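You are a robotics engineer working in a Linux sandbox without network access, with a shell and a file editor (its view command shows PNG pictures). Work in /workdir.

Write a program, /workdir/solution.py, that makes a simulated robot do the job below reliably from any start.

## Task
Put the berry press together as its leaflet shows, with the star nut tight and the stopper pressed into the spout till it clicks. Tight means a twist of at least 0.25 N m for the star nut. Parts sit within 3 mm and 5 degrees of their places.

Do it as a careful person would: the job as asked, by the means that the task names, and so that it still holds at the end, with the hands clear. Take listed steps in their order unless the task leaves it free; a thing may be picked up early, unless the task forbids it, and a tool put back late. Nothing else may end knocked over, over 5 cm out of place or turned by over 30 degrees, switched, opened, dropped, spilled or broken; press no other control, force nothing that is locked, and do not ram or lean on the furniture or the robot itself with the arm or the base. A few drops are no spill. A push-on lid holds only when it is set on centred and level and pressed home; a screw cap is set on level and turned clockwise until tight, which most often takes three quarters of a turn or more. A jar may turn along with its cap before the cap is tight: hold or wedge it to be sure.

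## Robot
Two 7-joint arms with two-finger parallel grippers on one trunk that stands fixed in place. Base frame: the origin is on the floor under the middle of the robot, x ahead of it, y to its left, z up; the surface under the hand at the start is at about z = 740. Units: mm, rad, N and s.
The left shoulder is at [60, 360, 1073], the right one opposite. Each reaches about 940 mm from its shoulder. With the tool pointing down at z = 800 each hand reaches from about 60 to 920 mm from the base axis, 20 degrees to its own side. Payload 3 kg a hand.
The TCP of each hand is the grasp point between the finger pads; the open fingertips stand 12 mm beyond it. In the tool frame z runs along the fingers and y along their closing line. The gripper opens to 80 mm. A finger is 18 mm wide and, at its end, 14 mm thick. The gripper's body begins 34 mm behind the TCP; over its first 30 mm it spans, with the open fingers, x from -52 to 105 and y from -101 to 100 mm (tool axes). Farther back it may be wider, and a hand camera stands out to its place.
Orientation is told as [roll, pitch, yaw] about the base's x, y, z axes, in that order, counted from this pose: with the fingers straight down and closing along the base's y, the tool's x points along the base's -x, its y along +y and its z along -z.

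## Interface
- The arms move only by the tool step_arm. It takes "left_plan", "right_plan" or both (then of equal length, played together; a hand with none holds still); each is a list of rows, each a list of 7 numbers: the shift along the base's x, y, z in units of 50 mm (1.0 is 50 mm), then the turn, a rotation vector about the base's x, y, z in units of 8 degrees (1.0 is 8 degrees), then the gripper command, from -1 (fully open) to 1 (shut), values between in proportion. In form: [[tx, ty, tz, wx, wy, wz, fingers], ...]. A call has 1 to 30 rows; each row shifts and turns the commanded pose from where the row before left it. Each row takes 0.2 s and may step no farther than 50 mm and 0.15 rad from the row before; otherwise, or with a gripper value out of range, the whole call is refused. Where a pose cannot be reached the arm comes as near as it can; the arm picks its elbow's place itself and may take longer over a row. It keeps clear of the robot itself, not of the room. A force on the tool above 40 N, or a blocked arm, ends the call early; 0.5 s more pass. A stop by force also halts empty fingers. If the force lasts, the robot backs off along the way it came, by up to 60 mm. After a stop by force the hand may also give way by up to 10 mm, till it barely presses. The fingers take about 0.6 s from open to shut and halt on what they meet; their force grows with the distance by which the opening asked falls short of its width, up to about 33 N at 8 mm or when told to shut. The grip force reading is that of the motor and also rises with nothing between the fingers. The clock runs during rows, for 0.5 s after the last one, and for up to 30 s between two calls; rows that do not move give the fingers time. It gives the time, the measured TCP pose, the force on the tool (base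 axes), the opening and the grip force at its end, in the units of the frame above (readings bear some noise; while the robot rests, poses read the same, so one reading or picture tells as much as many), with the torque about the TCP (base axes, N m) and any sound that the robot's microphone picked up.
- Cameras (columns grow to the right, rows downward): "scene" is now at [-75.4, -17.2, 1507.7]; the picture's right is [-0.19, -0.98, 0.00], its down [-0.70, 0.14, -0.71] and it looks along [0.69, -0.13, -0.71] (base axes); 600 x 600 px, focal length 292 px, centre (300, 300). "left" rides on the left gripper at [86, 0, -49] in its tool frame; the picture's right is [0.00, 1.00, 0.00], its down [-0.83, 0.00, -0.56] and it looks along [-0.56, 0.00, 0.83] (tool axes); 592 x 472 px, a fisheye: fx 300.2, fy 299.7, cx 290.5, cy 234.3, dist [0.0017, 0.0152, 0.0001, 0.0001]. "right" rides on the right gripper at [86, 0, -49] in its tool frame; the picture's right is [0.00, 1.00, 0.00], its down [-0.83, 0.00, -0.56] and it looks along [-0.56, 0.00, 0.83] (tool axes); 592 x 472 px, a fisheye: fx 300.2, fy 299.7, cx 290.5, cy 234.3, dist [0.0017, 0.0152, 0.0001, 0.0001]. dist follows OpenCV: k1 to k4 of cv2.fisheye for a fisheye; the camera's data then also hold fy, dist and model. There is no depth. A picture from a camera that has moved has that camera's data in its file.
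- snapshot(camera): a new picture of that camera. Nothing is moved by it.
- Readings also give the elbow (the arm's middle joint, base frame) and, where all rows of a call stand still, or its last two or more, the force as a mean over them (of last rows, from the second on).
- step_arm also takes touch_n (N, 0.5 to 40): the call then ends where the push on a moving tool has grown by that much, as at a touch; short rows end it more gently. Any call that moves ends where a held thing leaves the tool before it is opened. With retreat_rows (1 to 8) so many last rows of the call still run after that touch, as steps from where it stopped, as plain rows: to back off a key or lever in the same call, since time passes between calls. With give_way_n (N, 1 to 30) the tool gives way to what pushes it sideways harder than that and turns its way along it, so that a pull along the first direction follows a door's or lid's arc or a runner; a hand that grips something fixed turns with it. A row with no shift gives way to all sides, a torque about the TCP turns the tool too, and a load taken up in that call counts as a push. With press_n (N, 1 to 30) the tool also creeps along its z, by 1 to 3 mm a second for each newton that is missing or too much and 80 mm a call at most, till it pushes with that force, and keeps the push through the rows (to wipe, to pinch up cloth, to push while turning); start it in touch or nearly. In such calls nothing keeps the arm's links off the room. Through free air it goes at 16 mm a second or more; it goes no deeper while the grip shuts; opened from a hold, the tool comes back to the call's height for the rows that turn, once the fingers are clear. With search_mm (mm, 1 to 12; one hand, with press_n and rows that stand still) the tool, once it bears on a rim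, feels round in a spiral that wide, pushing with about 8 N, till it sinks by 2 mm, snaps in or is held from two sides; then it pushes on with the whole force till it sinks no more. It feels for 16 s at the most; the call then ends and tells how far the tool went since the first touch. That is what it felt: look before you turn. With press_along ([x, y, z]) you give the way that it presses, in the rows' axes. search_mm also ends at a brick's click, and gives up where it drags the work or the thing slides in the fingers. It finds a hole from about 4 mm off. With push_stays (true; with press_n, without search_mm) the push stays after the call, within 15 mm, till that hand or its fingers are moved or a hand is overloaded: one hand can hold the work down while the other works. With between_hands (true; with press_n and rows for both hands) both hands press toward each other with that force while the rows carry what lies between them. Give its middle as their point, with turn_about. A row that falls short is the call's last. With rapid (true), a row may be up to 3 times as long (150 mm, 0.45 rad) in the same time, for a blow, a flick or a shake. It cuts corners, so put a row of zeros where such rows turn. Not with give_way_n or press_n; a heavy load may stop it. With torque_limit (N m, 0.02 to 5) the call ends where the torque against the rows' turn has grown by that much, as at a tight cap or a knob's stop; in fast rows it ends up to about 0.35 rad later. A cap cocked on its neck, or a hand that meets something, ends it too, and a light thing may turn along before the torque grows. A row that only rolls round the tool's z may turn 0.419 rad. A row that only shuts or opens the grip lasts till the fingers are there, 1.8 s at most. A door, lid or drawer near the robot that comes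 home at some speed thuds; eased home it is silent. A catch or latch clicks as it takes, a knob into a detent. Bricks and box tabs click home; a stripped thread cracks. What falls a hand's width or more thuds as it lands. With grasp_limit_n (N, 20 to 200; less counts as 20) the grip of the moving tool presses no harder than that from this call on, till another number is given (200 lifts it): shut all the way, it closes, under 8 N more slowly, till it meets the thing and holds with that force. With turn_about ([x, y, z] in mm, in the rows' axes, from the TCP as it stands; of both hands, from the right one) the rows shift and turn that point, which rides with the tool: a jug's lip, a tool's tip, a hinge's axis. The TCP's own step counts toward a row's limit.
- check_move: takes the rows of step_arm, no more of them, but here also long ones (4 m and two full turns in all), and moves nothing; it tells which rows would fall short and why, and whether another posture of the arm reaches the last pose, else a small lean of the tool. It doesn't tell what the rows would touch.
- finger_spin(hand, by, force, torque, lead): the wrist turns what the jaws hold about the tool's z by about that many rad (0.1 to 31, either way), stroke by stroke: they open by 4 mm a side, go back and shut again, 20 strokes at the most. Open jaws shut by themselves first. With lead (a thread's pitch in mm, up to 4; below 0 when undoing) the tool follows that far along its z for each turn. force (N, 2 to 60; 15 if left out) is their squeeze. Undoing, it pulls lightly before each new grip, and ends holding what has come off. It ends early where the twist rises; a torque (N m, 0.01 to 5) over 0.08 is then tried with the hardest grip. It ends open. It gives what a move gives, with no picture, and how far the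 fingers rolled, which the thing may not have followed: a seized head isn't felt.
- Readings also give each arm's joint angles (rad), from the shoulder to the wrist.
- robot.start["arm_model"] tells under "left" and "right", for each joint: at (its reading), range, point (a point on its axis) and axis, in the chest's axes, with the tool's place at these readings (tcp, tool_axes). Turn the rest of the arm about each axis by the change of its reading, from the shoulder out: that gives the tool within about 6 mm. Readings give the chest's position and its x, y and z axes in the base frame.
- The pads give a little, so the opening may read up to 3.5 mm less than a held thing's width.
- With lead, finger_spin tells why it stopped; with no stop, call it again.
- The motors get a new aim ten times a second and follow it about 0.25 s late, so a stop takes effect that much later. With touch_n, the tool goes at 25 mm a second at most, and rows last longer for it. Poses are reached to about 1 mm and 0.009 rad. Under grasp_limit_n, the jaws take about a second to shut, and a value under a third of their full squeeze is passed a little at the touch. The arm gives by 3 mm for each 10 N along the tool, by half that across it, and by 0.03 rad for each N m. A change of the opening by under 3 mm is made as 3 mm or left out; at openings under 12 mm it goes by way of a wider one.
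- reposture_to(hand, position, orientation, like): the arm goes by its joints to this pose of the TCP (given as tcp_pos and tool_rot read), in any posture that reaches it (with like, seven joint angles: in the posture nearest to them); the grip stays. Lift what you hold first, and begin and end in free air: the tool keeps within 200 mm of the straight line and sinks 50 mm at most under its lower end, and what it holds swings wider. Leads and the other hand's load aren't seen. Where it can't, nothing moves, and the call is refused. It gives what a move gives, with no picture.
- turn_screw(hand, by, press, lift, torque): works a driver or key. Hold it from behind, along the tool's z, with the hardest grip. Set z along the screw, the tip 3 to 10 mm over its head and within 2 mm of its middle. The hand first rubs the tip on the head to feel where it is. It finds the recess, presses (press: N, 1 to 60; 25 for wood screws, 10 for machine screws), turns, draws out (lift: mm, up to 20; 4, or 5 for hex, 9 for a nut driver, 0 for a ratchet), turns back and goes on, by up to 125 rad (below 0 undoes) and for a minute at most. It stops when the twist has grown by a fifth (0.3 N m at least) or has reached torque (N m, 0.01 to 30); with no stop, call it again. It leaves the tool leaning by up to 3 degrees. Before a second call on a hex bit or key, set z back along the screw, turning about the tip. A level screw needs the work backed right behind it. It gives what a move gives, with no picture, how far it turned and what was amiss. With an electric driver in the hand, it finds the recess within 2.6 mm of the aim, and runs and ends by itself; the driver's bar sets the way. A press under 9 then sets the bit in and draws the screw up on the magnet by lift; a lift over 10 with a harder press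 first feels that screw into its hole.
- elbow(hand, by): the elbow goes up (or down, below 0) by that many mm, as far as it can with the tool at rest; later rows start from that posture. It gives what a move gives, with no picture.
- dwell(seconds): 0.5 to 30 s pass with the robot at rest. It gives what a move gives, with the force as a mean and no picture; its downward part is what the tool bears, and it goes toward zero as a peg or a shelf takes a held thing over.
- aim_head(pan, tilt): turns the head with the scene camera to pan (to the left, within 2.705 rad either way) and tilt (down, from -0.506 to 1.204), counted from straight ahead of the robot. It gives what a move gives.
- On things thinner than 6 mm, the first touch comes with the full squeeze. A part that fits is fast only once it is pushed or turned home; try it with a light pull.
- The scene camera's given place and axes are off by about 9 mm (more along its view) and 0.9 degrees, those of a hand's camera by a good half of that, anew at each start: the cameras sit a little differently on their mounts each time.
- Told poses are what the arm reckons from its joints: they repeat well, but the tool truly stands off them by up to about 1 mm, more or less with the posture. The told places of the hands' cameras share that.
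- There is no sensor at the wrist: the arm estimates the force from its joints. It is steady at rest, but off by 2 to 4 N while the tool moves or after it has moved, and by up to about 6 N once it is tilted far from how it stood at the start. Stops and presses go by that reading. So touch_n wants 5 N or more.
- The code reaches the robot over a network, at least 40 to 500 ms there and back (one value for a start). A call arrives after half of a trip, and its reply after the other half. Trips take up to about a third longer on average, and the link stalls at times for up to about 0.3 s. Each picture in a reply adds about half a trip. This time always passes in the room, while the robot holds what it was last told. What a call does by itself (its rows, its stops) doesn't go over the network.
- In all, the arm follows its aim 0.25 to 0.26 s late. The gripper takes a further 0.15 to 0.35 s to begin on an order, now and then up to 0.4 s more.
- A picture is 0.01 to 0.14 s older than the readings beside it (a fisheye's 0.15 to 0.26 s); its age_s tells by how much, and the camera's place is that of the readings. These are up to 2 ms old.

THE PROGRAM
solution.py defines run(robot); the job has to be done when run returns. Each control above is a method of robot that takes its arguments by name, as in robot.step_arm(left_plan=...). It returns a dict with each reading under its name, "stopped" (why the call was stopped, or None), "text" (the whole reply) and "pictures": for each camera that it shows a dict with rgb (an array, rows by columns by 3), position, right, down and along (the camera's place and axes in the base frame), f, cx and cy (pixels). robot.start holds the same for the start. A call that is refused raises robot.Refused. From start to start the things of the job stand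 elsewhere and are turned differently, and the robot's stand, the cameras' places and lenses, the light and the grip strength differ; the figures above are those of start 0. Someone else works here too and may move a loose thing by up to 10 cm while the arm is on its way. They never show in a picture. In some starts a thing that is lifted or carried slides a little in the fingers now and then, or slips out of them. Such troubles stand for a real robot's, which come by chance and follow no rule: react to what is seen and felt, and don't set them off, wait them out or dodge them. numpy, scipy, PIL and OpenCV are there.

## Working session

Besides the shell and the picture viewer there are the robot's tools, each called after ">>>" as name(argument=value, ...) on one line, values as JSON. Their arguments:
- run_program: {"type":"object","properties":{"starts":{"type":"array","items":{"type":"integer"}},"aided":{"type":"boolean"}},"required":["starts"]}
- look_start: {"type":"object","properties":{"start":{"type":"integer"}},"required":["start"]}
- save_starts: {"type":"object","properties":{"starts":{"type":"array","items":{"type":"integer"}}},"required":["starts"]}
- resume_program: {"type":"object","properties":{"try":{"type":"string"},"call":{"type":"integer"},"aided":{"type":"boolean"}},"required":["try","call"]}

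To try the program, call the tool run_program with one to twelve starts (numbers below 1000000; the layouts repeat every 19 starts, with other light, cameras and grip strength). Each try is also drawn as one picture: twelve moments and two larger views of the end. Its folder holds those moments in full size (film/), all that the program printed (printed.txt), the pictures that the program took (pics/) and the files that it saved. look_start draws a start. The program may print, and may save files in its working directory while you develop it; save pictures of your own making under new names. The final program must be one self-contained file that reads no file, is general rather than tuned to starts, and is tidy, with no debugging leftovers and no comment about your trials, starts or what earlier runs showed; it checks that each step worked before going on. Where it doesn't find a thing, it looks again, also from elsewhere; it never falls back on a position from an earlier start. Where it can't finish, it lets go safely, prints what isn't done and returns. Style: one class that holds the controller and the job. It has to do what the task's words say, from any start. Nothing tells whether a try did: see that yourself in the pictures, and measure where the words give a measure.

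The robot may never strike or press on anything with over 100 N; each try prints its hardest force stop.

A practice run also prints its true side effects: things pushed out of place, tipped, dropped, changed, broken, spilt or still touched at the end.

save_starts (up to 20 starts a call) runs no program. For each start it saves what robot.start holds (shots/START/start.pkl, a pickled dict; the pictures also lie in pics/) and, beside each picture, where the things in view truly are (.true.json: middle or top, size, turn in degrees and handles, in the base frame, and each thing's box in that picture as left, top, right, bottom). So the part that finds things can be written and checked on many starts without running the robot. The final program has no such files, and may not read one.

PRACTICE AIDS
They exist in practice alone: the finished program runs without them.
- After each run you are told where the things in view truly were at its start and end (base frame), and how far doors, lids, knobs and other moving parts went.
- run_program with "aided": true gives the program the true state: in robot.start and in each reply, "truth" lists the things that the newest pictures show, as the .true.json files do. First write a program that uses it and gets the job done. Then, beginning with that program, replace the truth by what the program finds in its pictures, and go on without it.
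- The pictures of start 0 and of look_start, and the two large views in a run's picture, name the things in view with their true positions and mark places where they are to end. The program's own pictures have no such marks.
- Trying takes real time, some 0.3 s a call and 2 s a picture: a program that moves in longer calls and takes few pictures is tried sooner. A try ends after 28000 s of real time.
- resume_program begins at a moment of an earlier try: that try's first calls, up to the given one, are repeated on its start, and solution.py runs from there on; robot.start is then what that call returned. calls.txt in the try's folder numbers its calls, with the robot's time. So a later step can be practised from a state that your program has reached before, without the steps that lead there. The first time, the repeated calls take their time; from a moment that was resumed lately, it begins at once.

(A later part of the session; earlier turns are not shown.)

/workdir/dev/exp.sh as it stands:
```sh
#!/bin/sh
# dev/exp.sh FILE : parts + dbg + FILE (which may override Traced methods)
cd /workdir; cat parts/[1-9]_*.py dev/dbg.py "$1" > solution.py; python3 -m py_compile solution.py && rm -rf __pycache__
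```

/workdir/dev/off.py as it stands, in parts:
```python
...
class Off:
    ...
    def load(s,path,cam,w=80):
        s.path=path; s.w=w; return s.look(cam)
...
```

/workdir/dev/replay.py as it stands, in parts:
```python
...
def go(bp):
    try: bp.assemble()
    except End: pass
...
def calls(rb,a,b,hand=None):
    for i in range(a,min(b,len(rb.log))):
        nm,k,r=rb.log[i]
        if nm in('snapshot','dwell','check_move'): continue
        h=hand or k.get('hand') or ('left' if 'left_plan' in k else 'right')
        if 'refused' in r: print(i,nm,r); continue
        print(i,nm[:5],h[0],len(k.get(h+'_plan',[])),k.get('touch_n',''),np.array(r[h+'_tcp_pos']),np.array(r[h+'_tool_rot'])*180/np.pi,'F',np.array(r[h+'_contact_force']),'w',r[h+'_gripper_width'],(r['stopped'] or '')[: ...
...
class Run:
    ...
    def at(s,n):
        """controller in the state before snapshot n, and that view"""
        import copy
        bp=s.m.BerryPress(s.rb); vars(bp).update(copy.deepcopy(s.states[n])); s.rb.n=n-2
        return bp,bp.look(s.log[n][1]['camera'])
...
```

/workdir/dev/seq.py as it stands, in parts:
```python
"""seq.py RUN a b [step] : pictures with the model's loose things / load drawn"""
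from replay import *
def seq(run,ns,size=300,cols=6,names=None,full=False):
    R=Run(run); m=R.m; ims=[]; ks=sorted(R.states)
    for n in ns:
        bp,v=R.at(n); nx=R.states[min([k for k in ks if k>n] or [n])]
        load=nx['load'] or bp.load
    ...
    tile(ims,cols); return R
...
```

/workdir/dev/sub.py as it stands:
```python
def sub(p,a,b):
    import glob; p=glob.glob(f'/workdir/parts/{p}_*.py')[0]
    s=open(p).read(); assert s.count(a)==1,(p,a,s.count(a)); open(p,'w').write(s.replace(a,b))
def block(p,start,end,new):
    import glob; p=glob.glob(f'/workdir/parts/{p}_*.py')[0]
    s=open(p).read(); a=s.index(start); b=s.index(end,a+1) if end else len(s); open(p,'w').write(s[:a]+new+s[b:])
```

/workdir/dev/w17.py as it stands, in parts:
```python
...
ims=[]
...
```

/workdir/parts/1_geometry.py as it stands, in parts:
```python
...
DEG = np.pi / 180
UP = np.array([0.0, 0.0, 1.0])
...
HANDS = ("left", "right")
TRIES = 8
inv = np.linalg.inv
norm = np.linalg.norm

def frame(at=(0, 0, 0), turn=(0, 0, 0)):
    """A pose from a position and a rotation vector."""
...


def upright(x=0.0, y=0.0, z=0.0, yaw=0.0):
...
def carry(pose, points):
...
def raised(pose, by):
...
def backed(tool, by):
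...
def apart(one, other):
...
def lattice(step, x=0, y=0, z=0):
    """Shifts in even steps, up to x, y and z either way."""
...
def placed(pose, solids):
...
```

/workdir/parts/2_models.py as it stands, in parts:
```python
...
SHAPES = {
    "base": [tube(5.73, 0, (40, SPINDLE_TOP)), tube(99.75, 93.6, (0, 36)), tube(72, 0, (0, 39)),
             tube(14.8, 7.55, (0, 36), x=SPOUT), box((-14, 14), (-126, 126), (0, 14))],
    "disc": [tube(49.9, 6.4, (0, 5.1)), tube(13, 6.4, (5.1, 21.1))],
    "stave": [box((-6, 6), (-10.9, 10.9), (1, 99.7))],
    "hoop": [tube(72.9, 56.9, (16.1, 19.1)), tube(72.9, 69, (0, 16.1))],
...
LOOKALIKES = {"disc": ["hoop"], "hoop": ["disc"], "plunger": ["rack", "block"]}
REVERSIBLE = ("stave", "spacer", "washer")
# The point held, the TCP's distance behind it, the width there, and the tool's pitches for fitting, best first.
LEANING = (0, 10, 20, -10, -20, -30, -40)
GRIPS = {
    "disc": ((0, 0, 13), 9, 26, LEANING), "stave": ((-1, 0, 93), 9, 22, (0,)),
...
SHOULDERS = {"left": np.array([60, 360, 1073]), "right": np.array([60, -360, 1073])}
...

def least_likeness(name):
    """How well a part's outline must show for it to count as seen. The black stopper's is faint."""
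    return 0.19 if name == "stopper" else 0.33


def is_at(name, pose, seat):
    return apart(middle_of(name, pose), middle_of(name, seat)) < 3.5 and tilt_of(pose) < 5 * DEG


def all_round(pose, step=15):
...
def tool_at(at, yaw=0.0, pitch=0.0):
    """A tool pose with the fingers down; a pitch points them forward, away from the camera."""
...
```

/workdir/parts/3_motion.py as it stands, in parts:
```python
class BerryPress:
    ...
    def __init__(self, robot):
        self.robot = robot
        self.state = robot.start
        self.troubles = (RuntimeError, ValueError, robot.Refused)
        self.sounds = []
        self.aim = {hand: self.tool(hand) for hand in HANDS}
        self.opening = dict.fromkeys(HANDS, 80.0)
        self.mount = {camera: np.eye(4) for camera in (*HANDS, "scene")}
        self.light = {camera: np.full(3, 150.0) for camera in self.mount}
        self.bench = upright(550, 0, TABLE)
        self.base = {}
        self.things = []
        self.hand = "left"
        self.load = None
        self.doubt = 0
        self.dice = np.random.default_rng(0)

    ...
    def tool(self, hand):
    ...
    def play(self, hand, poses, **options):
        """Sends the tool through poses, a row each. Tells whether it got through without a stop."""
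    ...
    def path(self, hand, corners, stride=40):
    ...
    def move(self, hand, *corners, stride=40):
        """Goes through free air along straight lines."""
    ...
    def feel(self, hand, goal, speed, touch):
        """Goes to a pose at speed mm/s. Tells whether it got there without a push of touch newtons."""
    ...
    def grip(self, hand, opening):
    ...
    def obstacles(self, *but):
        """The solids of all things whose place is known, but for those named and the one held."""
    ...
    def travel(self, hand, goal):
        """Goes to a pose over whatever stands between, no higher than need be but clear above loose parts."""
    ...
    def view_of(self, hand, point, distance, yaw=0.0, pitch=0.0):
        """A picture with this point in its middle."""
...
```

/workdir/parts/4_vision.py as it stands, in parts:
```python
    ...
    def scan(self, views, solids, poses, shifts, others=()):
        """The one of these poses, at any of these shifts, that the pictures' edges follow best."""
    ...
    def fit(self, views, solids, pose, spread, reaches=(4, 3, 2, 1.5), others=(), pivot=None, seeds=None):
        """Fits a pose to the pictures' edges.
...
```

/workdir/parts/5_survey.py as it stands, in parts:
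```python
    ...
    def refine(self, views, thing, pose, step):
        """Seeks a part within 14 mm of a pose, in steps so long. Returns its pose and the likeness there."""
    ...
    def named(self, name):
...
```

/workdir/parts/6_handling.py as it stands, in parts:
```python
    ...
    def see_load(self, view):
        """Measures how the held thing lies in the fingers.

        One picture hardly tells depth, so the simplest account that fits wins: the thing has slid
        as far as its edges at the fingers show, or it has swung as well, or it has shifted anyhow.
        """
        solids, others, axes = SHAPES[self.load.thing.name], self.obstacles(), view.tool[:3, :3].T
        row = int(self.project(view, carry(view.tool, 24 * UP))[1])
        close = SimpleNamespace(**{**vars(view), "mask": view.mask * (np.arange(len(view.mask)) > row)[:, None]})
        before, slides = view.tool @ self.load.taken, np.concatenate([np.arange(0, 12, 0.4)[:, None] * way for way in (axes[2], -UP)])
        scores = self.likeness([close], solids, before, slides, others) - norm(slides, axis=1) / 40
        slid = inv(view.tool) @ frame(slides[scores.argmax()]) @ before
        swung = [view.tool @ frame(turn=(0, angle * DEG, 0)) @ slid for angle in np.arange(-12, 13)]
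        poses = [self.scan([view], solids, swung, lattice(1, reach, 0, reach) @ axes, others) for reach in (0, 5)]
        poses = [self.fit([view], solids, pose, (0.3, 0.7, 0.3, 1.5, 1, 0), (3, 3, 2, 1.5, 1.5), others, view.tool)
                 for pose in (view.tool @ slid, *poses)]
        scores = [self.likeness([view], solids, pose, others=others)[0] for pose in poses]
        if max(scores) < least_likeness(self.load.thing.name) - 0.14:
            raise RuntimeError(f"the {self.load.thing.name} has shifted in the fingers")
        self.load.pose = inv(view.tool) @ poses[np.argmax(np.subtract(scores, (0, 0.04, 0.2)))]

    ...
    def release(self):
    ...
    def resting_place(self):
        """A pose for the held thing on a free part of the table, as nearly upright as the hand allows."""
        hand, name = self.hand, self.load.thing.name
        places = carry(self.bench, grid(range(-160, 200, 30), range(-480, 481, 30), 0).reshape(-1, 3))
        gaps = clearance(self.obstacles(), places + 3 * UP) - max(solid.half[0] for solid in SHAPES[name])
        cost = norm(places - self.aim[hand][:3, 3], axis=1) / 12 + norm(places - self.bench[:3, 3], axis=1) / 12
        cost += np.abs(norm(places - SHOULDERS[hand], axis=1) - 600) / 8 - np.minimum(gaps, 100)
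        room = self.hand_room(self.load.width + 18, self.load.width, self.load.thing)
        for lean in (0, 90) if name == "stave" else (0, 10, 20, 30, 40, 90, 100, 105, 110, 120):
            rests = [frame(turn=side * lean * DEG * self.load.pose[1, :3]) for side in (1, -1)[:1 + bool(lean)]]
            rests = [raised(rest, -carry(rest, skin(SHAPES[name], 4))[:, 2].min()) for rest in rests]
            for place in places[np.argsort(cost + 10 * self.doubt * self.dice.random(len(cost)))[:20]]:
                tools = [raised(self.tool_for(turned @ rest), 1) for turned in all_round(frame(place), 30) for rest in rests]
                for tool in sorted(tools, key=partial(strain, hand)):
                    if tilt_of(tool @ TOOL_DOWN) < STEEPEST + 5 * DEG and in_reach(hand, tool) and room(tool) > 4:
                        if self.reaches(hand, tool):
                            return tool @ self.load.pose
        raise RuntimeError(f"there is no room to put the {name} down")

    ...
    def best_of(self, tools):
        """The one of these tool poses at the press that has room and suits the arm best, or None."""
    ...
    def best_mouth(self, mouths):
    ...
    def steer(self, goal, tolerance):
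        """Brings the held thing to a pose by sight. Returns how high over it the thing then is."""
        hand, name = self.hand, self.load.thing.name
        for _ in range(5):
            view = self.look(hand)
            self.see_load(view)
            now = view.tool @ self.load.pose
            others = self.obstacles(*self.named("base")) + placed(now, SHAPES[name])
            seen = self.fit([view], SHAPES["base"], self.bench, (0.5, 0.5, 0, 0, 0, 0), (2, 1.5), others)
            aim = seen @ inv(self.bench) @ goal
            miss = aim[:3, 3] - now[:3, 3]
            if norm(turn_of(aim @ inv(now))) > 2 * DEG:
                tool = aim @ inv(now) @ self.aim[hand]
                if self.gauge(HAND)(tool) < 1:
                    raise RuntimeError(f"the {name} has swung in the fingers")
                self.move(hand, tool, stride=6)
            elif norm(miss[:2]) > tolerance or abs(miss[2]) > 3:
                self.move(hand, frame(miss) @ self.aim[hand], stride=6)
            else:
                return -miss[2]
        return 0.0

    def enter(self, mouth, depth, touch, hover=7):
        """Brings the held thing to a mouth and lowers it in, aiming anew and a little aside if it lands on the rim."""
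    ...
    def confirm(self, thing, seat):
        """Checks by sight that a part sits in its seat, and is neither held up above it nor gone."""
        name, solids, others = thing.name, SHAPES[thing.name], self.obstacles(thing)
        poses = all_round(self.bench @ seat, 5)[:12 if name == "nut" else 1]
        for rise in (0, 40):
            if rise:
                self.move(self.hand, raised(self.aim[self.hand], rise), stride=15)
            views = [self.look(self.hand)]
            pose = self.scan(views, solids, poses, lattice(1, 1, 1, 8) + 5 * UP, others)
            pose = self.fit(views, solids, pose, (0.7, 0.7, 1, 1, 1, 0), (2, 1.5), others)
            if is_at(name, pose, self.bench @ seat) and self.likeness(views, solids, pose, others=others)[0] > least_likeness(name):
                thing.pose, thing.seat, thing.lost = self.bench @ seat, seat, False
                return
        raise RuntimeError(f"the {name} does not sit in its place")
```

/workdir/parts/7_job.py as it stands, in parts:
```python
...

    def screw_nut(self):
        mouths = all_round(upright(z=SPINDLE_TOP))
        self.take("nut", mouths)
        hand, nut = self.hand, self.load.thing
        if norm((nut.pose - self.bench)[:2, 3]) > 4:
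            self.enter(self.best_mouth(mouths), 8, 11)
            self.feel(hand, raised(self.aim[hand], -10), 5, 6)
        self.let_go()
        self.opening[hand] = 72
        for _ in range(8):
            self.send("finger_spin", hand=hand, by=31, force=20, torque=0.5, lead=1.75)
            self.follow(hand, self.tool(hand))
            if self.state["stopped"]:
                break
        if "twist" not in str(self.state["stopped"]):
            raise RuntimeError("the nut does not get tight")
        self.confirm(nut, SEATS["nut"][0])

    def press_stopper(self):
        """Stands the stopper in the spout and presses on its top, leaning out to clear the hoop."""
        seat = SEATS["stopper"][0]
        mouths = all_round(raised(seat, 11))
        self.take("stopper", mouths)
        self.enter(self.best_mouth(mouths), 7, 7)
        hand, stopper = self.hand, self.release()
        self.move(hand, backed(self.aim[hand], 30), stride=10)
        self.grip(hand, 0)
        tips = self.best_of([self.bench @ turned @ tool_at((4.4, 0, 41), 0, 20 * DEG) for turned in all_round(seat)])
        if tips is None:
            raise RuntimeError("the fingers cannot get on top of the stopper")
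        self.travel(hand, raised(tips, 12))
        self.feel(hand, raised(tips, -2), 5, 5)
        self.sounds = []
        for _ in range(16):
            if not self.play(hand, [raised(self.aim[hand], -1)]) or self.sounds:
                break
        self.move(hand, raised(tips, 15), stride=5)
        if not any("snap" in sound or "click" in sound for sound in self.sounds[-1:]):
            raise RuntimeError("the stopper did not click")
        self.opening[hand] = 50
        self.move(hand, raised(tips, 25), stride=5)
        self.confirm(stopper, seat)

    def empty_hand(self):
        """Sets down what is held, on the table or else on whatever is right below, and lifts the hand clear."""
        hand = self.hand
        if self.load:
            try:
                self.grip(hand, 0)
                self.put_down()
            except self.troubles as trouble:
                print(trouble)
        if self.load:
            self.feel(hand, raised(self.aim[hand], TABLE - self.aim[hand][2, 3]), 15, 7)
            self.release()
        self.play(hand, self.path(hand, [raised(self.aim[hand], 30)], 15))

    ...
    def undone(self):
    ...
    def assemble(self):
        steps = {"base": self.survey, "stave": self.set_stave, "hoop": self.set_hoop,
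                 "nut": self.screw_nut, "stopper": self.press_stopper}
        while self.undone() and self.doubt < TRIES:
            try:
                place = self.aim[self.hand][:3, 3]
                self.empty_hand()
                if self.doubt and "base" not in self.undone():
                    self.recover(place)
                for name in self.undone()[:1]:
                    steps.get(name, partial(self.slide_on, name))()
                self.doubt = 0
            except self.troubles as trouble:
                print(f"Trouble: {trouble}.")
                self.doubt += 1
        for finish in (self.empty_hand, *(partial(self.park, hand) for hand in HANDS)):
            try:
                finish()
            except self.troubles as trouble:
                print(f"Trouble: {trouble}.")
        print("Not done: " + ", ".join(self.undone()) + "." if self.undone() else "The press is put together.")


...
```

```bash
cd /workdir/dev; python3 - <<'E'
from sub import *
block(7,"        self.enter(self.best_mouth(mouths), 7, 7)","    def empty_hand",'''        self.enter(self.best_mouth(mouths), 7, 13)
        hand, stopper = self.hand, self.release()
        self.move(hand, backed(self.aim[hand], 30), stride=10)
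        self.grip(hand, 0)
        tips = self.best_of([self.bench @ turned @ tool_at((4.4, 0, 41), 0, 20 * DEG) for turned in all_round(seat)])
        if tips is None:
            raise RuntimeError("the fingers cannot get on top of the stopper")
        for _ in range(3):
            self.travel(hand, raised(tips, 12))
            if self.feel(hand, raised(tips, -4), 5, 5):
                raise RuntimeError("the stopper is not in the spout")
            self.sounds = []
            for _ in range(16):
                if not self.play(hand, [raised(self.aim[hand], -1)]) or self.sounds:
                    break
            home = abs(self.tool(hand)[2, 3] - tips[2, 3]) < 2.5
            self.move(hand, raised(tips, 15), stride=5)
            if home and any("snap" in sound or "click" in sound for sound in self.sounds[-1:]):
                stopper.seat, stopper.lost = seat, False
                return
        raise RuntimeError("the stopper does not click home")

''')
sub(6,'''            seen = self.fit([view], SHAPES["base"], self.bench, (0.5, 0.5, 0, 0, 0, 0), (2, 1.5), others)
''','''            target, reaches = (SHAPES["base"][3:4], (5, 3, 2, 1.5)) if name == "stopper" else (SHAPES["base"], (2, 1.5))
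            seen = self.fit([view], target, self.bench, (0.5, 0.5, 0, 0, 0, 0), reaches, others)
''')
sub(6,'''        for lean in (0, 90) if name == "stave" else (0, 10, 20, 30, 40, 90, 100, 105, 110, 120):
''','''        for lean in (*range(0, TOPPLING.get(name, 45), 10), 90, 100, 105, 110, 120):
''')
sub(2,'''REVERSIBLE = ("stave", "spacer", "washer")
''','''REVERSIBLE = ("stave", "spacer", "washer")
# The lean in degrees from which a part no longer settles upright when it is let go.
TOPPLING = {"stave": 5, "stopper": 5, "nut": 25}
''')
block(2,"def least_likeness","def is_at","")
sub(6,"> least_likeness(name):","> 0.33:")
sub(6,'''if max(scores) < least_likeness(self.load.thing.name) - 0.14:''','''if max(scores) < (0.05 if self.load.thing.name == "stopper" else 0.18):''')
E
python3 - <<'E'
from seq import *
for r in sorted(os.path.basename(d) for d in glob.glob('/workdir/runs/03[1]_*')+glob.glob('/workdir/runs/026_*')):
    R=Run(r); m=R.m
    n0=[t[0] for t in R.trace if t[1]=='>press_stopper']
    ns=[t[0] for t in R.trace if t[1]=='<steer' and t[0]>n0[0]]
    for nn in ns[:1]+ns[-1:]*(r=='031_start36'):
        n=max(k for k in R.states if k<=nn); bp,v=R.at(n)
        spout=m.SHAPES['base'][3:4]
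        others=bp.obstacles(*bp.named('base'))+m.placed(v.tool@bp.load.pose,m.SHAPES['stopper'])
        seen=bp.fit([v],spout,bp.bench,(.5,.5,0,0,0,0),(5,3,2,1.5),others)
        s2=bp.fit([v],spout,bp.scan([v],spout,[bp.bench],m.lattice(.5,3,3),others),(1,1,0,0,0,0),(3,2,1.5),others)
        print(r,(seen-s2)[:2,3],end=' | ')
R=Run('031_start34'); n=[t[0] for t in R.trace if t[1]=='!grasp'][0]; calls(R.rb,n-8,n+1)
ks=sorted(R.states); ks=[k for k in ks if k<n][-2:]+[k for k in ks if k>n][:6]
seq('031_start34',ks,size=260,cols=8,names=['spacer'])
E
```

```text
026_start1 [-0.06 -0.02] | 026_start10 [-0.13 -0.06] | 026_start11 [-0.13  0.01] | 026_start2 [-0.06  0.02] | 026_start3 [-0.03 -0.03] | 026_start4 [-0.07 -0.  ] | 026_start6 [-0.06 -0.01] | 026_start7 [-0.09  0.03] | 026_start8 [-0.22  0.1 ] | 026_start9 [-0.1   0.04] | 031_start19 [-0.08  0.  ] | 031_start24 [ 0.04 -0.02] | 031_start31 [-0.13 -0.1 ] | 031_start32 [ 0.04 -0.03] | 031_start33 [-0.03 -0.02] | 031_start34 [-0.03  0.01] | 031_start35 [-0.09 -0.07] | 031_start36 [-0.08 -0.1 ] | 031_start36 [0.12 0.08] | 031_start37 [-0.02 -0.01] | 426 step_ r 9  [ 491.1 -153.1  799.4] [-0.17 -0.11 30.19] F [ 0.3 -0.4  0.2] w 64.5  
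429 step_ r 3  [ 490.5 -153.4  784. ] [-0.17 -0.11 30.08] F [-0.5 -0.3  0.9] w 64.5  
430 step_ r 10 8 [ 490.5 -154.   760.1] [-0.17 -0.11 30.08] F [-1.   0.   1.9] w 64.5  
431 step_ r 1  [ 490.4 -153.9  760.2] [-0.17 -0.11 30.19] F [-1.  -0.1  1.8] w 0.0  
432 step_ r 1  [ 490.4 -153.9  760.2] [-0.17 -0.11 30.19] F [-1.  -0.1  1.8] w 64.2  
433 step_ r 5  [ 490.3 -153.7  800.1] [-0.17 -0.11 30.08] F [0.9 0.2 0.2] w 64.2  
```

View /workdir/view/a.png

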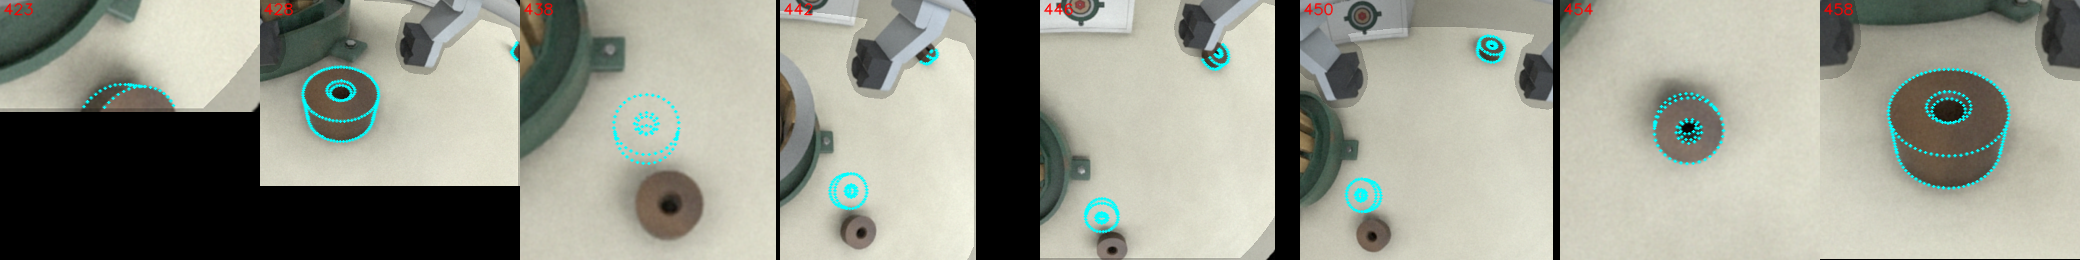

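```bash
cd /workdir/dev; python3 - <<'E'
from sub import *
sub(7,'''    def screw_nut(self):
''','''    def centre_hoop(self):
        """Checks the hoop, and pushes it back where a falling part has shoved it and the staves aside."""
        hoop, hand = self.named("hoop")[0], min(HANDS, key=lambda hand: norm(self.bench[:3, 3] - SHOULDERS[hand]))
        for _ in range(4):
            view = self.view_of(hand, carry(self.bench, 125 * UP), 250)
            seat = self.bench @ hoop.seat
            pose, likeness = self.refine([view], hoop, seat, 1)
            if likeness < 0.33:
                hoop.pose, hoop.seat, hoop.lost = seat, None, True
                raise RuntimeError("the hoop has been knocked out of its place")
            if apart(pose, seat) < 2:
                return
            side = upright(*seat[:3, 3], np.arctan2(*(pose - seat)[1::-1, 3]))
            self.grip(hand, 0)
            start = self.best_of([side @ tool_at((97, 0, 18), yaw) for yaw in (0, np.pi)])
            if start is None:
                break
            self.travel(hand, start)
            self.feel(hand, frame(-15 * side[:3, 0]) @ start, 8, 12)
            self.move(hand, start, stride=10)
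        raise RuntimeError("the hoop stays off centre")

    def screw_nut(self):
''')
sub(7,'''        while self.undone() and self.doubt < TRIES:
            try:
''','''        for _ in range(ROUNDS):
            if not self.undone() or self.doubt >= TRIES:
                break
            try:
''')
sub(7,'''                self.doubt = 0
''','''                shaken, self.doubt = self.doubt, 0
                if shaken and "hoop" not in self.undone():
                    self.centre_hoop()
''')
sub(1,"TRIES = 8\n","TRIES = 8\nROUNDS = 80\n")
E
sed -i 's/^SEED, STAVES, ODDS = .*/SEED, STAVES, ODDS = 1, 1, 0.6/' drop.py; ./exp.sh dev/drop.py
```

```text
(no output)
```

>>> run_program(starts=[1,3,5,7,9,11,14,17], aided=true)

```text
start 1: the program ran to its end; ended at 2059 s after 1420 calls; force stops 0; side effects: none; picture: runs/032_start1/film.png
truly, at the start (base frame, mm): oak stave middle [633.0, 443.0, 796.0], turned -88.0 degrees; oak stave middle [634.0, 403.0, 796.0], turned -88.0 degrees; oak stave middle [636.0, 363.0, 796.0], turned -88.0 degrees; oak stave middle [638.0, 323.0, 796.0], turned -88.0 degrees; oak stave middle [675.0, 444.0, 796.0], turned -88.0 degrees; oak stave middle [676.0, 404.0, 796.0], turned -88.0 degrees; oak stave middle [678.0, 364.0, 796.0], turned -88.0 degrees; oak stave middle [680.0, 324.0, 796.0], turned -88.0 degrees; oak stave middle [717.0, 446.0, 796.0], turned -88.0 degrees; oak stave middle [718.0, 406.0, 796.0], turned -88.0 degrees; oak stave middle [720.0, 366.0, 796.0], turned -88.0 degrees; oak stave middle [722.0, 326.0, 796.0], turned -88.0 degrees; drain disc middle [490.0, -250.0, 750.0], turned 38.0 degrees; beech plunger middle [699.0, -322.0, 766.0], turned -19.0 degrees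; basket hoop middle [666.0, -80.0, 749.0], turned -85.0 degrees; walnut spacer middle [432.0, 29.0, 751.0], turned -150.0 degrees
truly, at the end (base frame, mm): oak stave middle [662.0, 169.0, 812.0], turned 119.0 degrees; oak stave middle [558.0, 171.0, 812.0], turned -120.0 degrees; oak stave middle [640.0, 88.0, 812.0], turned -149.0 degrees; oak stave middle [580.0, 88.0, 812.0], turned -30.0 degrees; oak stave middle [610.0, 200.0, 812.0], turned 179.0 degrees; oak stave middle [670.0, 140.0, 812.0], turned 90.0 degrees; oak stave middle [550.0, 140.0, 812.0], turned -90.0 degrees; oak stave middle [610.0, 82.0, 812.0], turned -180.0 degrees; oak stave middle [639.0, 192.0, 812.0], turned 150.0 degrees; oak stave middle [581.0, 191.0, 812.0], turned -150.0 degrees; oak stave middle [662.0, 110.0, 812.0], turned 61.0 degrees; oak stave middle [558.0, 110.0, 812.0], turned -60.0 degrees; drain disc middle [610.0, 140.0, 790.0], turned 69.0 degrees; beech plunger middle [611.0, 140.0, 827.0], turned -149.0 degrees; basket hoop middle [608.0, 139.0, 856.0], turned -49.0 degrees; walnut spacer middle [610.0, 139.0, 864.0], turned -52.0 degrees
Trouble: test drop of the stave at [659. 243. 807.].
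Trouble: test drop of the hoop at [627.  76. 946.].
Trouble: test drop of the plunger at [625.  58. 946.].
Trouble: no hand can get at the plunger.
Trouble: no hand can get at the plunger.
Trouble: no hand can get at the plunger.
Trouble: test drop of the spacer at [466.  51. 852.].
Trouble: test drop of the washer at [577. 152. 947.].
Trouble: the hoop stays off centre.
Trouble: test drop of the nut at [609. 351. 860.].
Trouble: test drop of the stopper at [621. 251. 869.].
Trouble: the stopper is not where it was.
The press is put together.

start 3: the program ran to its end; ended at 1598 s after 803 calls; force stops 0; side effects: none; picture: runs/032_start3/film.png
truly, at the start (base frame, mm): oak stave middle [531.0, 445.0, 796.0], turned -117.0 degrees; oak stave middle [513.0, 410.0, 796.0], turned -117.0 degrees; oak stave middle [494.0, 374.0, 796.0], turned -117.0 degrees; oak stave middle [476.0, 339.0, 796.0], turned -117.0 degrees; oak stave middle [568.0, 426.0, 796.0], turned -117.0 degrees; oak stave middle [550.0, 390.0, 796.0], turned -117.0 degrees; oak stave middle [532.0, 355.0, 796.0], turned -117.0 degrees; oak stave middle [513.0, 319.0, 796.0], turned -117.0 degrees; oak stave middle [606.0, 407.0, 796.0], turned -117.0 degrees; oak stave middle [587.0, 371.0, 796.0], turned -117.0 degrees; oak stave middle [569.0, 336.0, 796.0], turned -117.0 degrees; oak stave middle [551.0, 300.0, 796.0], turned -117.0 degrees; drain disc middle [348.0, 23.0, 750.0], turned 140.0 degrees; beech plunger middle [400.0, -227.0, 766.0], turned 121.0 degrees; basket hoop middle [607.0, -113.0, 749.0], turned -73.0 degrees; walnut spacer middle [679.0, 135.0, 751.0], turned 88.0 degrees
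truly, at the end (base frame, mm): oak stave middle [510.0, 200.0, 812.0], turned 180.0 degrees; oak stave middle [562.0, 169.0, 812.0], turned 120.0 degrees; oak stave middle [450.0, 140.0, 812.0], turned -90.0 degrees; oak stave middle [540.0, 88.0, 812.0], turned -150.0 degrees; oak stave middle [540.0, 192.0, 812.0], turned 151.0 degrees; oak stave middle [458.0, 170.0, 812.0], turned -120.0 degrees; oak stave middle [562.0, 110.0, 812.0], turned 60.0 degrees; oak stave middle [480.0, 88.0, 812.0], turned -30.0 degrees; oak stave middle [480.0, 192.0, 812.0], turned -150.0 degrees; oak stave middle [570.0, 140.0, 812.0], turned 90.0 degrees; oak stave middle [458.0, 110.0, 812.0], turned -61.0 degrees; oak stave middle [510.0, 81.0, 812.0], turned 180.0 degrees; drain disc middle [510.0, 140.0, 790.0], turned 140.0 degrees; beech plunger middle [510.0, 140.0, 827.0], turned 152.0 degrees; basket hoop middle [510.0, 140.0, 856.0], turned 162.0 degrees; walnut spacer middle [510.0, 140.0, 864.0], turned 105.0 degrees
Trouble: test drop of the stave at [494. 213. 880.].
Trouble: test drop of the hoop at [515. 124. 933.].
Trouble: the spacer slipped out of the fingers.
Trouble: test drop of the washer at [464. 214. 919.].
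Trouble: test drop of the stopper at [378. 152. 819.].
The press is put together.

start 5: the program ran to its end; ended at 463 s after 211 calls; force stops 0; side effects: none; picture: runs/032_start5/film.png
truly, at the start (base frame, mm): oak stave middle [529.0, 318.0, 796.0], turned -106.0 degrees; oak stave middle [518.0, 279.0, 796.0], turned -106.0 degrees; oak stave middle [507.0, 241.0, 796.0], turned -106.0 degrees; oak stave middle [497.0, 202.0, 796.0], turned -106.0 degrees; oak stave middle [569.0, 306.0, 796.0], turned -106.0 degrees; oak stave middle [559.0, 268.0, 796.0], turned -106.0 degrees; oak stave middle [548.0, 229.0, 796.0], turned -106.0 degrees; oak stave middle [537.0, 191.0, 796.0], turned -106.0 degrees; oak stave middle [610.0, 295.0, 796.0], turned -106.0 degrees; oak stave middle [599.0, 256.0, 796.0], turned -106.0 degrees; oak stave middle [588.0, 218.0, 796.0], turned -106.0 degrees; oak stave middle [577.0, 179.0, 796.0], turned -106.0 degrees; drain disc middle [257.0, 85.0, 750.0], turned 145.0 degrees; beech plunger middle [354.0, -391.0, 766.0], turned -4.0 degrees; basket hoop middle [647.0, -352.0, 749.0], turned -105.0 degrees; walnut spacer middle [408.0, -139.0, 751.0], turned 48.0 degrees
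truly, at the end (base frame, mm): oak stave middle [529.0, 318.0, 796.0], turned -106.0 degrees; oak stave middle [518.0, 279.0, 796.0], turned -106.0 degrees; oak stave middle [507.0, 241.0, 796.0], turned -106.0 degrees; oak stave middle [497.0, 202.0, 796.0], turned -106.0 degrees; oak stave middle [569.0, 306.0, 796.0], turned -106.0 degrees; oak stave middle [559.0, 268.0, 796.0], turned -106.0 degrees; oak stave middle [548.0, 229.0, 796.0], turned -106.0 degrees; oak stave middle [537.0, 191.0, 796.0], turned -106.0 degrees; oak stave middle [610.0, 295.0, 796.0], turned -106.0 degrees; oak stave middle [599.0, 256.0, 796.0], turned -106.0 degrees; oak stave middle [588.0, 218.0, 796.0], turned -106.0 degrees; oak stave middle [577.0, 179.0, 796.0], turned -106.0 degrees; drain disc middle [289.0, 139.0, 750.0], turned -43.0 degrees; beech plunger middle [354.0, -391.0, 766.0], turned -4.0 degrees; basket hoop middle [647.0, -352.0, 749.0], turned -105.0 degrees; walnut spacer middle [408.0, -139.0, 751.0], turned 48.0 degrees
Trouble: test drop of the disc at [396.  54. 943.].
Trouble: no hand can get at the disc.
Trouble: no hand can get at the disc.
Trouble: no hand can get at the disc.
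Trouble: no hand can get at the disc.
Trouble: no hand can get at the disc.
Trouble: no hand can get at the disc.
Trouble: no hand can get at the disc.
Not done: disc, stave, hoop, plunger, spacer, washer, nut, stopper.

start 7: the program ran to its end; ended at 1999 s after 1110 calls; force stops 0; side effects: none; picture: runs/032_start7/film.png
truly, at the start (base frame, mm): oak stave middle [520.0, 289.0, 796.0], turned -70.0 degrees; oak stave middle [534.0, 251.0, 796.0], turned -70.0 degrees; oak stave middle [548.0, 214.0, 796.0], turned -70.0 degrees; oak stave middle [561.0, 176.0, 796.0], turned -70.0 degrees; oak stave middle [560.0, 303.0, 796.0], turned -70.0 degrees; oak stave middle [573.0, 266.0, 796.0], turned -70.0 degrees; oak stave middle [587.0, 228.0, 796.0], turned -70.0 degrees; oak stave middle [601.0, 190.0, 796.0], turned -70.0 degrees; oak stave middle [599.0, 317.0, 796.0], turned -70.0 degrees; oak stave middle [613.0, 280.0, 796.0], turned -70.0 degrees; oak stave middle [627.0, 242.0, 796.0], turned -70.0 degrees; oak stave middle [640.0, 205.0, 796.0], turned -70.0 degrees; drain disc middle [341.0, -138.0, 750.0], turned 135.0 degrees; beech plunger middle [356.0, -298.0, 766.0], turned 119.0 degrees; basket hoop middle [566.0, -147.0, 749.0], turned -82.0 degrees; walnut spacer middle [599.0, -395.0, 751.0], turned -95.0 degrees
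truly, at the end (base frame, mm): oak stave middle [520.0, 40.0, 812.0], turned 90.0 degrees; oak stave middle [490.0, -12.0, 812.0], turned -150.0 degrees; oak stave middle [408.0, 10.0, 812.0], turned -60.0 degrees; oak stave middle [431.0, -10.0, 812.0], turned -30.0 degrees; oak stave middle [400.0, 40.0, 812.0], turned 90.0 degrees; oak stave middle [430.0, 92.0, 812.0], turned -150.0 degrees; oak stave middle [408.0, 70.0, 812.0], turned -120.0 degrees; oak stave middle [460.0, -20.0, 812.0], turned 180.0 degrees; oak stave middle [490.0, 91.0, 812.0], turned 149.0 degrees; oak stave middle [512.0, 70.0, 812.0], turned 120.0 degrees; oak stave middle [512.0, 10.0, 812.0], turned 60.0 degrees; drain disc middle [460.0, 40.0, 790.0], turned -151.0 degrees; beech plunger middle [460.0, 40.0, 827.0], turned 0.0 degrees; basket hoop middle [460.0, 40.0, 856.0], turned -23.0 degrees; walnut spacer middle [460.0, 40.0, 886.0], turned -50.0 degrees; walnut spacer middle [459.0, 39.0, 864.0], turned -179.0 degrees
Trouble: the disc is not where it was.
Trouble: test drop of the stave at [453. 126. 809.].
Trouble: the stave slipped out of the fingers.
Trouble: the stave slipped out of the fingers.
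Trouble: test drop of the plunger at [433. -44. 945.].
Trouble: no hand can get at the plunger.
Trouble: the plunger does not sit in its place.
Trouble: no hand can get at the plunger.
Trouble: no hand can get at the plunger.
Trouble: no hand can get at the plunger.
Trouble: test drop of the washer at [397. 199. 822.].
Trouble: the nut slipped out of the fingers.
Trouble: the nut is not where it was.
The press is put together.

start 9: the program ran to its end; ended at 1434 s after 773 calls; force stops 0; side effects: none; picture: runs/032_start9/film.png
truly, at the start (base frame, mm): oak stave middle [517.0, 314.0, 796.0], turned -92.0 degrees; oak stave middle [516.0, 274.0, 796.0], turned -92.0 degrees; oak stave middle [514.0, 234.0, 796.0], turned -92.0 degrees; oak stave middle [513.0, 194.0, 796.0], turned -92.0 degrees; oak stave middle [559.0, 312.0, 796.0], turned -92.0 degrees; oak stave middle [558.0, 272.0, 796.0], turned -92.0 degrees; oak stave middle [556.0, 232.0, 796.0], turned -92.0 degrees; oak stave middle [555.0, 192.0, 796.0], turned -92.0 degrees; oak stave middle [601.0, 311.0, 796.0], turned -92.0 degrees; oak stave middle [600.0, 271.0, 796.0], turned -92.0 degrees; oak stave middle [598.0, 231.0, 796.0], turned -92.0 degrees; oak stave middle [597.0, 191.0, 796.0], turned -92.0 degrees; drain disc middle [398.0, -163.0, 750.0], turned 117.0 degrees; beech plunger middle [644.0, -429.0, 766.0], turned -170.0 degrees; basket hoop middle [680.0, -234.0, 749.0], turned 10.0 degrees; walnut spacer middle [863.0, -317.0, 751.0], turned 29.0 degrees
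truly, at the end (base frame, mm): oak stave middle [560.0, 50.0, 812.0], turned 180.0 degrees; oak stave middle [510.0, 19.0, 812.0], turned -121.0 degrees; oak stave middle [620.0, -10.0, 812.0], turned -91.0 degrees; oak stave middle [530.0, -62.0, 812.0], turned -30.0 degrees; oak stave middle [590.0, 42.0, 812.0], turned 150.0 degrees; oak stave middle [499.0, -10.0, 812.0], turned -90.0 degrees; oak stave middle [612.0, -40.0, 812.0], turned 60.0 degrees; oak stave middle [560.0, -69.0, 812.0], turned 180.0 degrees; oak stave middle [530.0, 42.0, 812.0], turned -150.0 degrees; oak stave middle [612.0, 20.0, 812.0], turned 120.0 degrees; oak stave middle [508.0, -40.0, 812.0], turned -60.0 degrees; oak stave middle [590.0, -62.0, 812.0], turned 30.0 degrees; drain disc middle [560.0, -10.0, 790.0], turned 116.0 degrees; beech plunger middle [560.0, -10.0, 827.0], turned -123.0 degrees; basket hoop middle [560.0, -10.0, 856.0], turned 69.0 degrees; walnut spacer middle [560.0, -10.0, 886.0], turned -74.0 degrees
Trouble: test drop of the stave at [559. -17. 945.].
Trouble: the stave slipped out of the fingers.
Trouble: test drop of the spacer at [629. -81. 922.].
Trouble: test drop of the washer at [503.  26. 940.].
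Trouble: the washer does not sit in its place.
Trouble: test drop of the stopper at [420. 130. 908.].
The press is put together.

start 11: the program ran to its end; ended at 3649 s after 1949 calls; force stops 0; side effects: none; picture: runs/032_start11/film.png
truly, at the start (base frame, mm): oak stave middle [535.0, 240.0, 796.0], turned -100.0 degrees; oak stave middle [528.0, 200.0, 796.0], turned -100.0 degrees; oak stave middle [521.0, 161.0, 796.0], turned -100.0 degrees; oak stave middle [514.0, 122.0, 796.0], turned -100.0 degrees; oak stave middle [577.0, 232.0, 796.0], turned -100.0 degrees; oak stave middle [569.0, 193.0, 796.0], turned -100.0 degrees; oak stave middle [562.0, 154.0, 796.0], turned -100.0 degrees; oak stave middle [555.0, 114.0, 796.0], turned -100.0 degrees; oak stave middle [618.0, 225.0, 796.0], turned -100.0 degrees; oak stave middle [611.0, 185.0, 796.0], turned -100.0 degrees; oak stave middle [604.0, 146.0, 796.0], turned -100.0 degrees; oak stave middle [596.0, 107.0, 796.0], turned -100.0 degrees; drain disc middle [456.0, -267.0, 750.0], turned -155.0 degrees; beech plunger middle [421.0, -440.0, 766.0], turned -125.0 degrees; basket hoop middle [633.0, -348.0, 749.0], turned -97.0 degrees; walnut spacer middle [776.0, -386.0, 751.0], turned -161.0 degrees
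truly, at the end (base frame, mm): oak stave middle [560.0, -50.0, 812.0], turned 179.0 degrees; oak stave middle [508.0, -140.0, 812.0], turned -59.0 degrees; oak stave middle [500.0, -110.0, 812.0], turned 90.0 degrees; oak stave middle [589.0, -161.0, 812.0], turned 30.0 degrees; oak stave middle [590.0, -58.0, 812.0], turned 149.0 degrees; oak stave middle [613.0, -140.0, 812.0], turned 58.0 degrees; oak stave middle [612.0, -80.0, 812.0], turned 121.0 degrees; oak stave middle [530.0, -162.0, 812.0], turned -30.0 degrees; oak stave middle [620.0, -110.0, 812.0], turned 91.0 degrees; oak stave middle [530.0, -58.0, 812.0], turned -151.0 degrees; oak stave middle [508.0, -80.0, 812.0], turned -120.0 degrees; oak stave middle [560.0, -170.0, 812.0], turned -178.0 degrees; drain disc middle [560.0, -110.0, 790.0], turned 177.0 degrees; beech plunger middle [560.0, -109.0, 827.0], turned -15.0 degrees; basket hoop middle [560.0, -111.0, 856.0], turned 44.0 degrees; walnut spacer middle [559.0, -110.0, 864.0], turned 154.0 degrees
 did not get to its aim: stopped in row 2 (left hand): the arm was blocked (forearm on something outside); the commanded pose is now the measured one.
Trouble: the left arm did not get to its aim: stopped in row 28 (left hand): the arm was blocked (forearm on something outside); the commanded pose is now the measured one.
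the left arm did not get to its aim: stopped in row 2 (left hand): the arm was blocked (forearm on something outside); the commanded pose is now the measured one
Trouble: the left arm did not get to its aim: stopped in row 11 (left hand): the arm was blocked; the commanded pose is now the measured one.
Trouble: the left arm did not get to its aim: stopped in row 7 (left hand): the arm was blocked; the commanded pose is now the measured one.
the left arm did not get to its aim: stopped in row 2 (left hand): the arm was blocked; the commanded pose is now the measured one
Trouble: the left arm did not get to its aim: stopped in row 5 (left hand): the arm was blocked (forearm on something outside); the commanded pose is now the measured one.
the left arm did not get to its aim: stopped in row 2 (left hand): the arm was blocked (forearm on something outside); the commanded pose is now the measured one
Trouble: the left arm did not get to its aim: stopped in row 6 (left hand): the arm was blocked; the commanded pose is now the measured one.
the left arm did not get to its aim: stopped in row 3 (left hand): the arm was blocked; the commanded pose is now the measured one
Trouble: the left arm did not get to its aim: stopped in row 26 (left hand): the arm was blocked; the commanded pose is now the measured one.
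Trouble: the left arm did not get to its aim: stopped in row 13 (left hand): the arm was blocked; the commanded pose is now the measured one.
Trouble: the left arm did not get to its aim: stopped in row 2 (left hand): the arm was blocked; the commanded pose is now the measured one.
Trouble: test drop of the hoop at [ 563. -119.  943.].
Trouble: the hoop is not where it was.
Trouble: test drop of the plunger at [ 461. -346.  819.].
Trouble: test drop of the spacer at [ 561. -112.  946.].
Trouble: no hand can get at the spacer.
Trouble: no hand can get at the spacer.
Trouble: no hand can get at the spacer.
Trouble: no hand can get at the spacer.
Trouble: no hand can get at the spacer.
Trouble: no hand can get at the spacer.
Trouble: no hand can get at the spacer.
Trouble: no hand can get at the spacer.
Not done: spacer, washer, nut, stopper.

start 14: the program ran to its end; ended at 1772 s after 1105 calls; force stops 0; side effects: none; picture: runs/032_start14/film.png
truly, at the start (base frame, mm): oak stave middle [625.0, 296.0, 796.0], turned -128.0 degrees; oak stave middle [600.0, 265.0, 796.0], turned -128.0 degrees; oak stave middle [576.0, 233.0, 796.0], turned -128.0 degrees; oak stave middle [551.0, 202.0, 796.0], turned -128.0 degrees; oak stave middle [658.0, 270.0, 796.0], turned -128.0 degrees; oak stave middle [634.0, 239.0, 796.0], turned -128.0 degrees; oak stave middle [609.0, 207.0, 796.0], turned -128.0 degrees; oak stave middle [584.0, 176.0, 796.0], turned -128.0 degrees; oak stave middle [691.0, 245.0, 796.0], turned -128.0 degrees; oak stave middle [667.0, 213.0, 796.0], turned -128.0 degrees; oak stave middle [642.0, 182.0, 796.0], turned -128.0 degrees; oak stave middle [617.0, 150.0, 796.0], turned -128.0 degrees; drain disc middle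 [493.0, -240.0, 750.0], turned -72.0 degrees; beech plunger middle [454.0, -396.0, 766.0], turned -147.0 degrees; basket hoop middle [662.0, -245.0, 749.0], turned -12.0 degrees; walnut spacer middle [691.0, -104.0, 751.0], turned 21.0 degrees
truly, at the end (base frame, mm): oak stave middle [560.0, 50.0, 812.0], turned 179.0 degrees; oak stave middle [612.0, 19.0, 812.0], turned 119.0 degrees; oak stave middle [620.0, -10.0, 812.0], turned 90.0 degrees; oak stave middle [530.0, -62.0, 812.0], turned 150.0 degrees; oak stave middle [590.0, 42.0, 812.0], turned 149.0 degrees; oak stave middle [612.0, -40.0, 812.0], turned -120.0 degrees; oak stave middle [508.0, -40.0, 812.0], turned -60.0 degrees; oak stave middle [500.0, -10.0, 812.0], turned 90.0 degrees; oak stave middle [530.0, 42.0, 812.0], turned -150.0 degrees; oak stave middle [508.0, 20.0, 812.0], turned -120.0 degrees; oak stave middle [556.0, -49.0, 796.0], turned 63.0 degrees; oak stave middle [560.0, -69.0, 812.0], turned 178.0 degrees; drain disc middle [560.0, -10.0, 790.0], turned -57.0 degrees; beech plunger middle [560.0, -10.0, 832.0], turned -101.0 degrees; basket hoop middle [558.0, -11.0, 856.0], turned -121.0 degrees; walnut spacer middle [691.0, -104.0, 751.0], turned 21.0 degrees
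Trouble: test drop of the stave at [564.  80. 809.].
Trouble: the fingers missed the stave.
Trouble: the stave slipped out of the fingers.
Trouble: test drop of the hoop at [560. -10. 873.].
Trouble: the hoop does not sit in its place.
Trouble: the plunger is not where it was.
Trouble: test drop of the plunger at [561. -11. 946.].
Trouble: the plunger does not sit in its place.
Trouble: no hand can get at the plunger.
Trouble: the plunger is not where it was.
Trouble: the plunger slipped out of the fingers.
Trouble: no hand can get at the plunger.
Trouble: no hand can get at the plunger.
Not done: plunger, spacer, washer, nut, stopper.

start 17: the program ran to its end; ended at 1904 s after 1012 calls; force stops 0; side effects: none; picture: runs/032_start17/film.png
truly, at the start (base frame, mm): oak stave middle [619.0, 403.0, 796.0], turned -106.0 degrees; oak stave middle [608.0, 364.0, 796.0], turned -106.0 degrees; oak stave middle [596.0, 326.0, 796.0], turned -106.0 degrees; oak stave middle [585.0, 287.0, 796.0], turned -106.0 degrees; oak stave middle [659.0, 391.0, 796.0], turned -106.0 degrees; oak stave middle [648.0, 352.0, 796.0], turned -106.0 degrees; oak stave middle [637.0, 314.0, 796.0], turned -106.0 degrees; oak stave middle [626.0, 276.0, 796.0], turned -106.0 degrees; oak stave middle [700.0, 379.0, 796.0], turned -106.0 degrees; oak stave middle [688.0, 341.0, 796.0], turned -106.0 degrees; oak stave middle [677.0, 302.0, 796.0], turned -106.0 degrees; oak stave middle [666.0, 264.0, 796.0], turned -106.0 degrees; drain disc middle [429.0, -58.0, 750.0], turned -55.0 degrees; beech plunger middle [439.0, -335.0, 766.0], turned 122.0 degrees; basket hoop middle [609.0, -174.0, 749.0], turned -97.0 degrees; walnut spacer middle [685.0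, -320.0, 751.0], turned 12.0 degrees
truly, at the end (base frame, mm): oak stave middle [620.0, 90.0, 812.0], turned 90.0 degrees; oak stave middle [500.0, 90.0, 812.0], turned -90.0 degrees; oak stave middle [560.0, 30.0, 812.0], turned -180.0 degrees; oak stave middle [612.0, 120.0, 812.0], turned -60.0 degrees; oak stave middle [508.0, 120.0, 812.0], turned -119.0 degrees; oak stave middle [590.0, 38.0, 812.0], turned -150.0 degrees; oak stave middle [530.0, 39.0, 812.0], turned -30.0 degrees; oak stave middle [590.0, 142.0, 812.0], turned 150.0 degrees; oak stave middle [530.0, 142.0, 812.0], turned -150.0 degrees; oak stave middle [612.0, 60.0, 812.0], turned 59.0 degrees; oak stave middle [508.0, 60.0, 812.0], turned -60.0 degrees; drain disc middle [561.0, 90.0, 790.0], turned 63.0 degrees; beech plunger middle [560.0, 90.0, 827.0], turned 165.0 degrees; basket hoop middle [560.0, 90.0, 856.0], turned -113.0 degrees; walnut spacer middle [560.0, 89.0, 886.0], turned 57.0 degrees; walnut spacer middle [560.0, 90.0, 864.0], turned 136.0 degrees
Trouble: test drop of the disc at [536.  63. 947.].
Trouble: no hand can get at the disc.
Trouble: no hand can get at the disc.
Trouble: no hand can get at the disc.
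Trouble: no hand can get at the disc.
Trouble: test drop of the stave at [615. 146. 852.].
Trouble: test drop of the plunger at [ 506. -100.  869.].
The press is put together.
```

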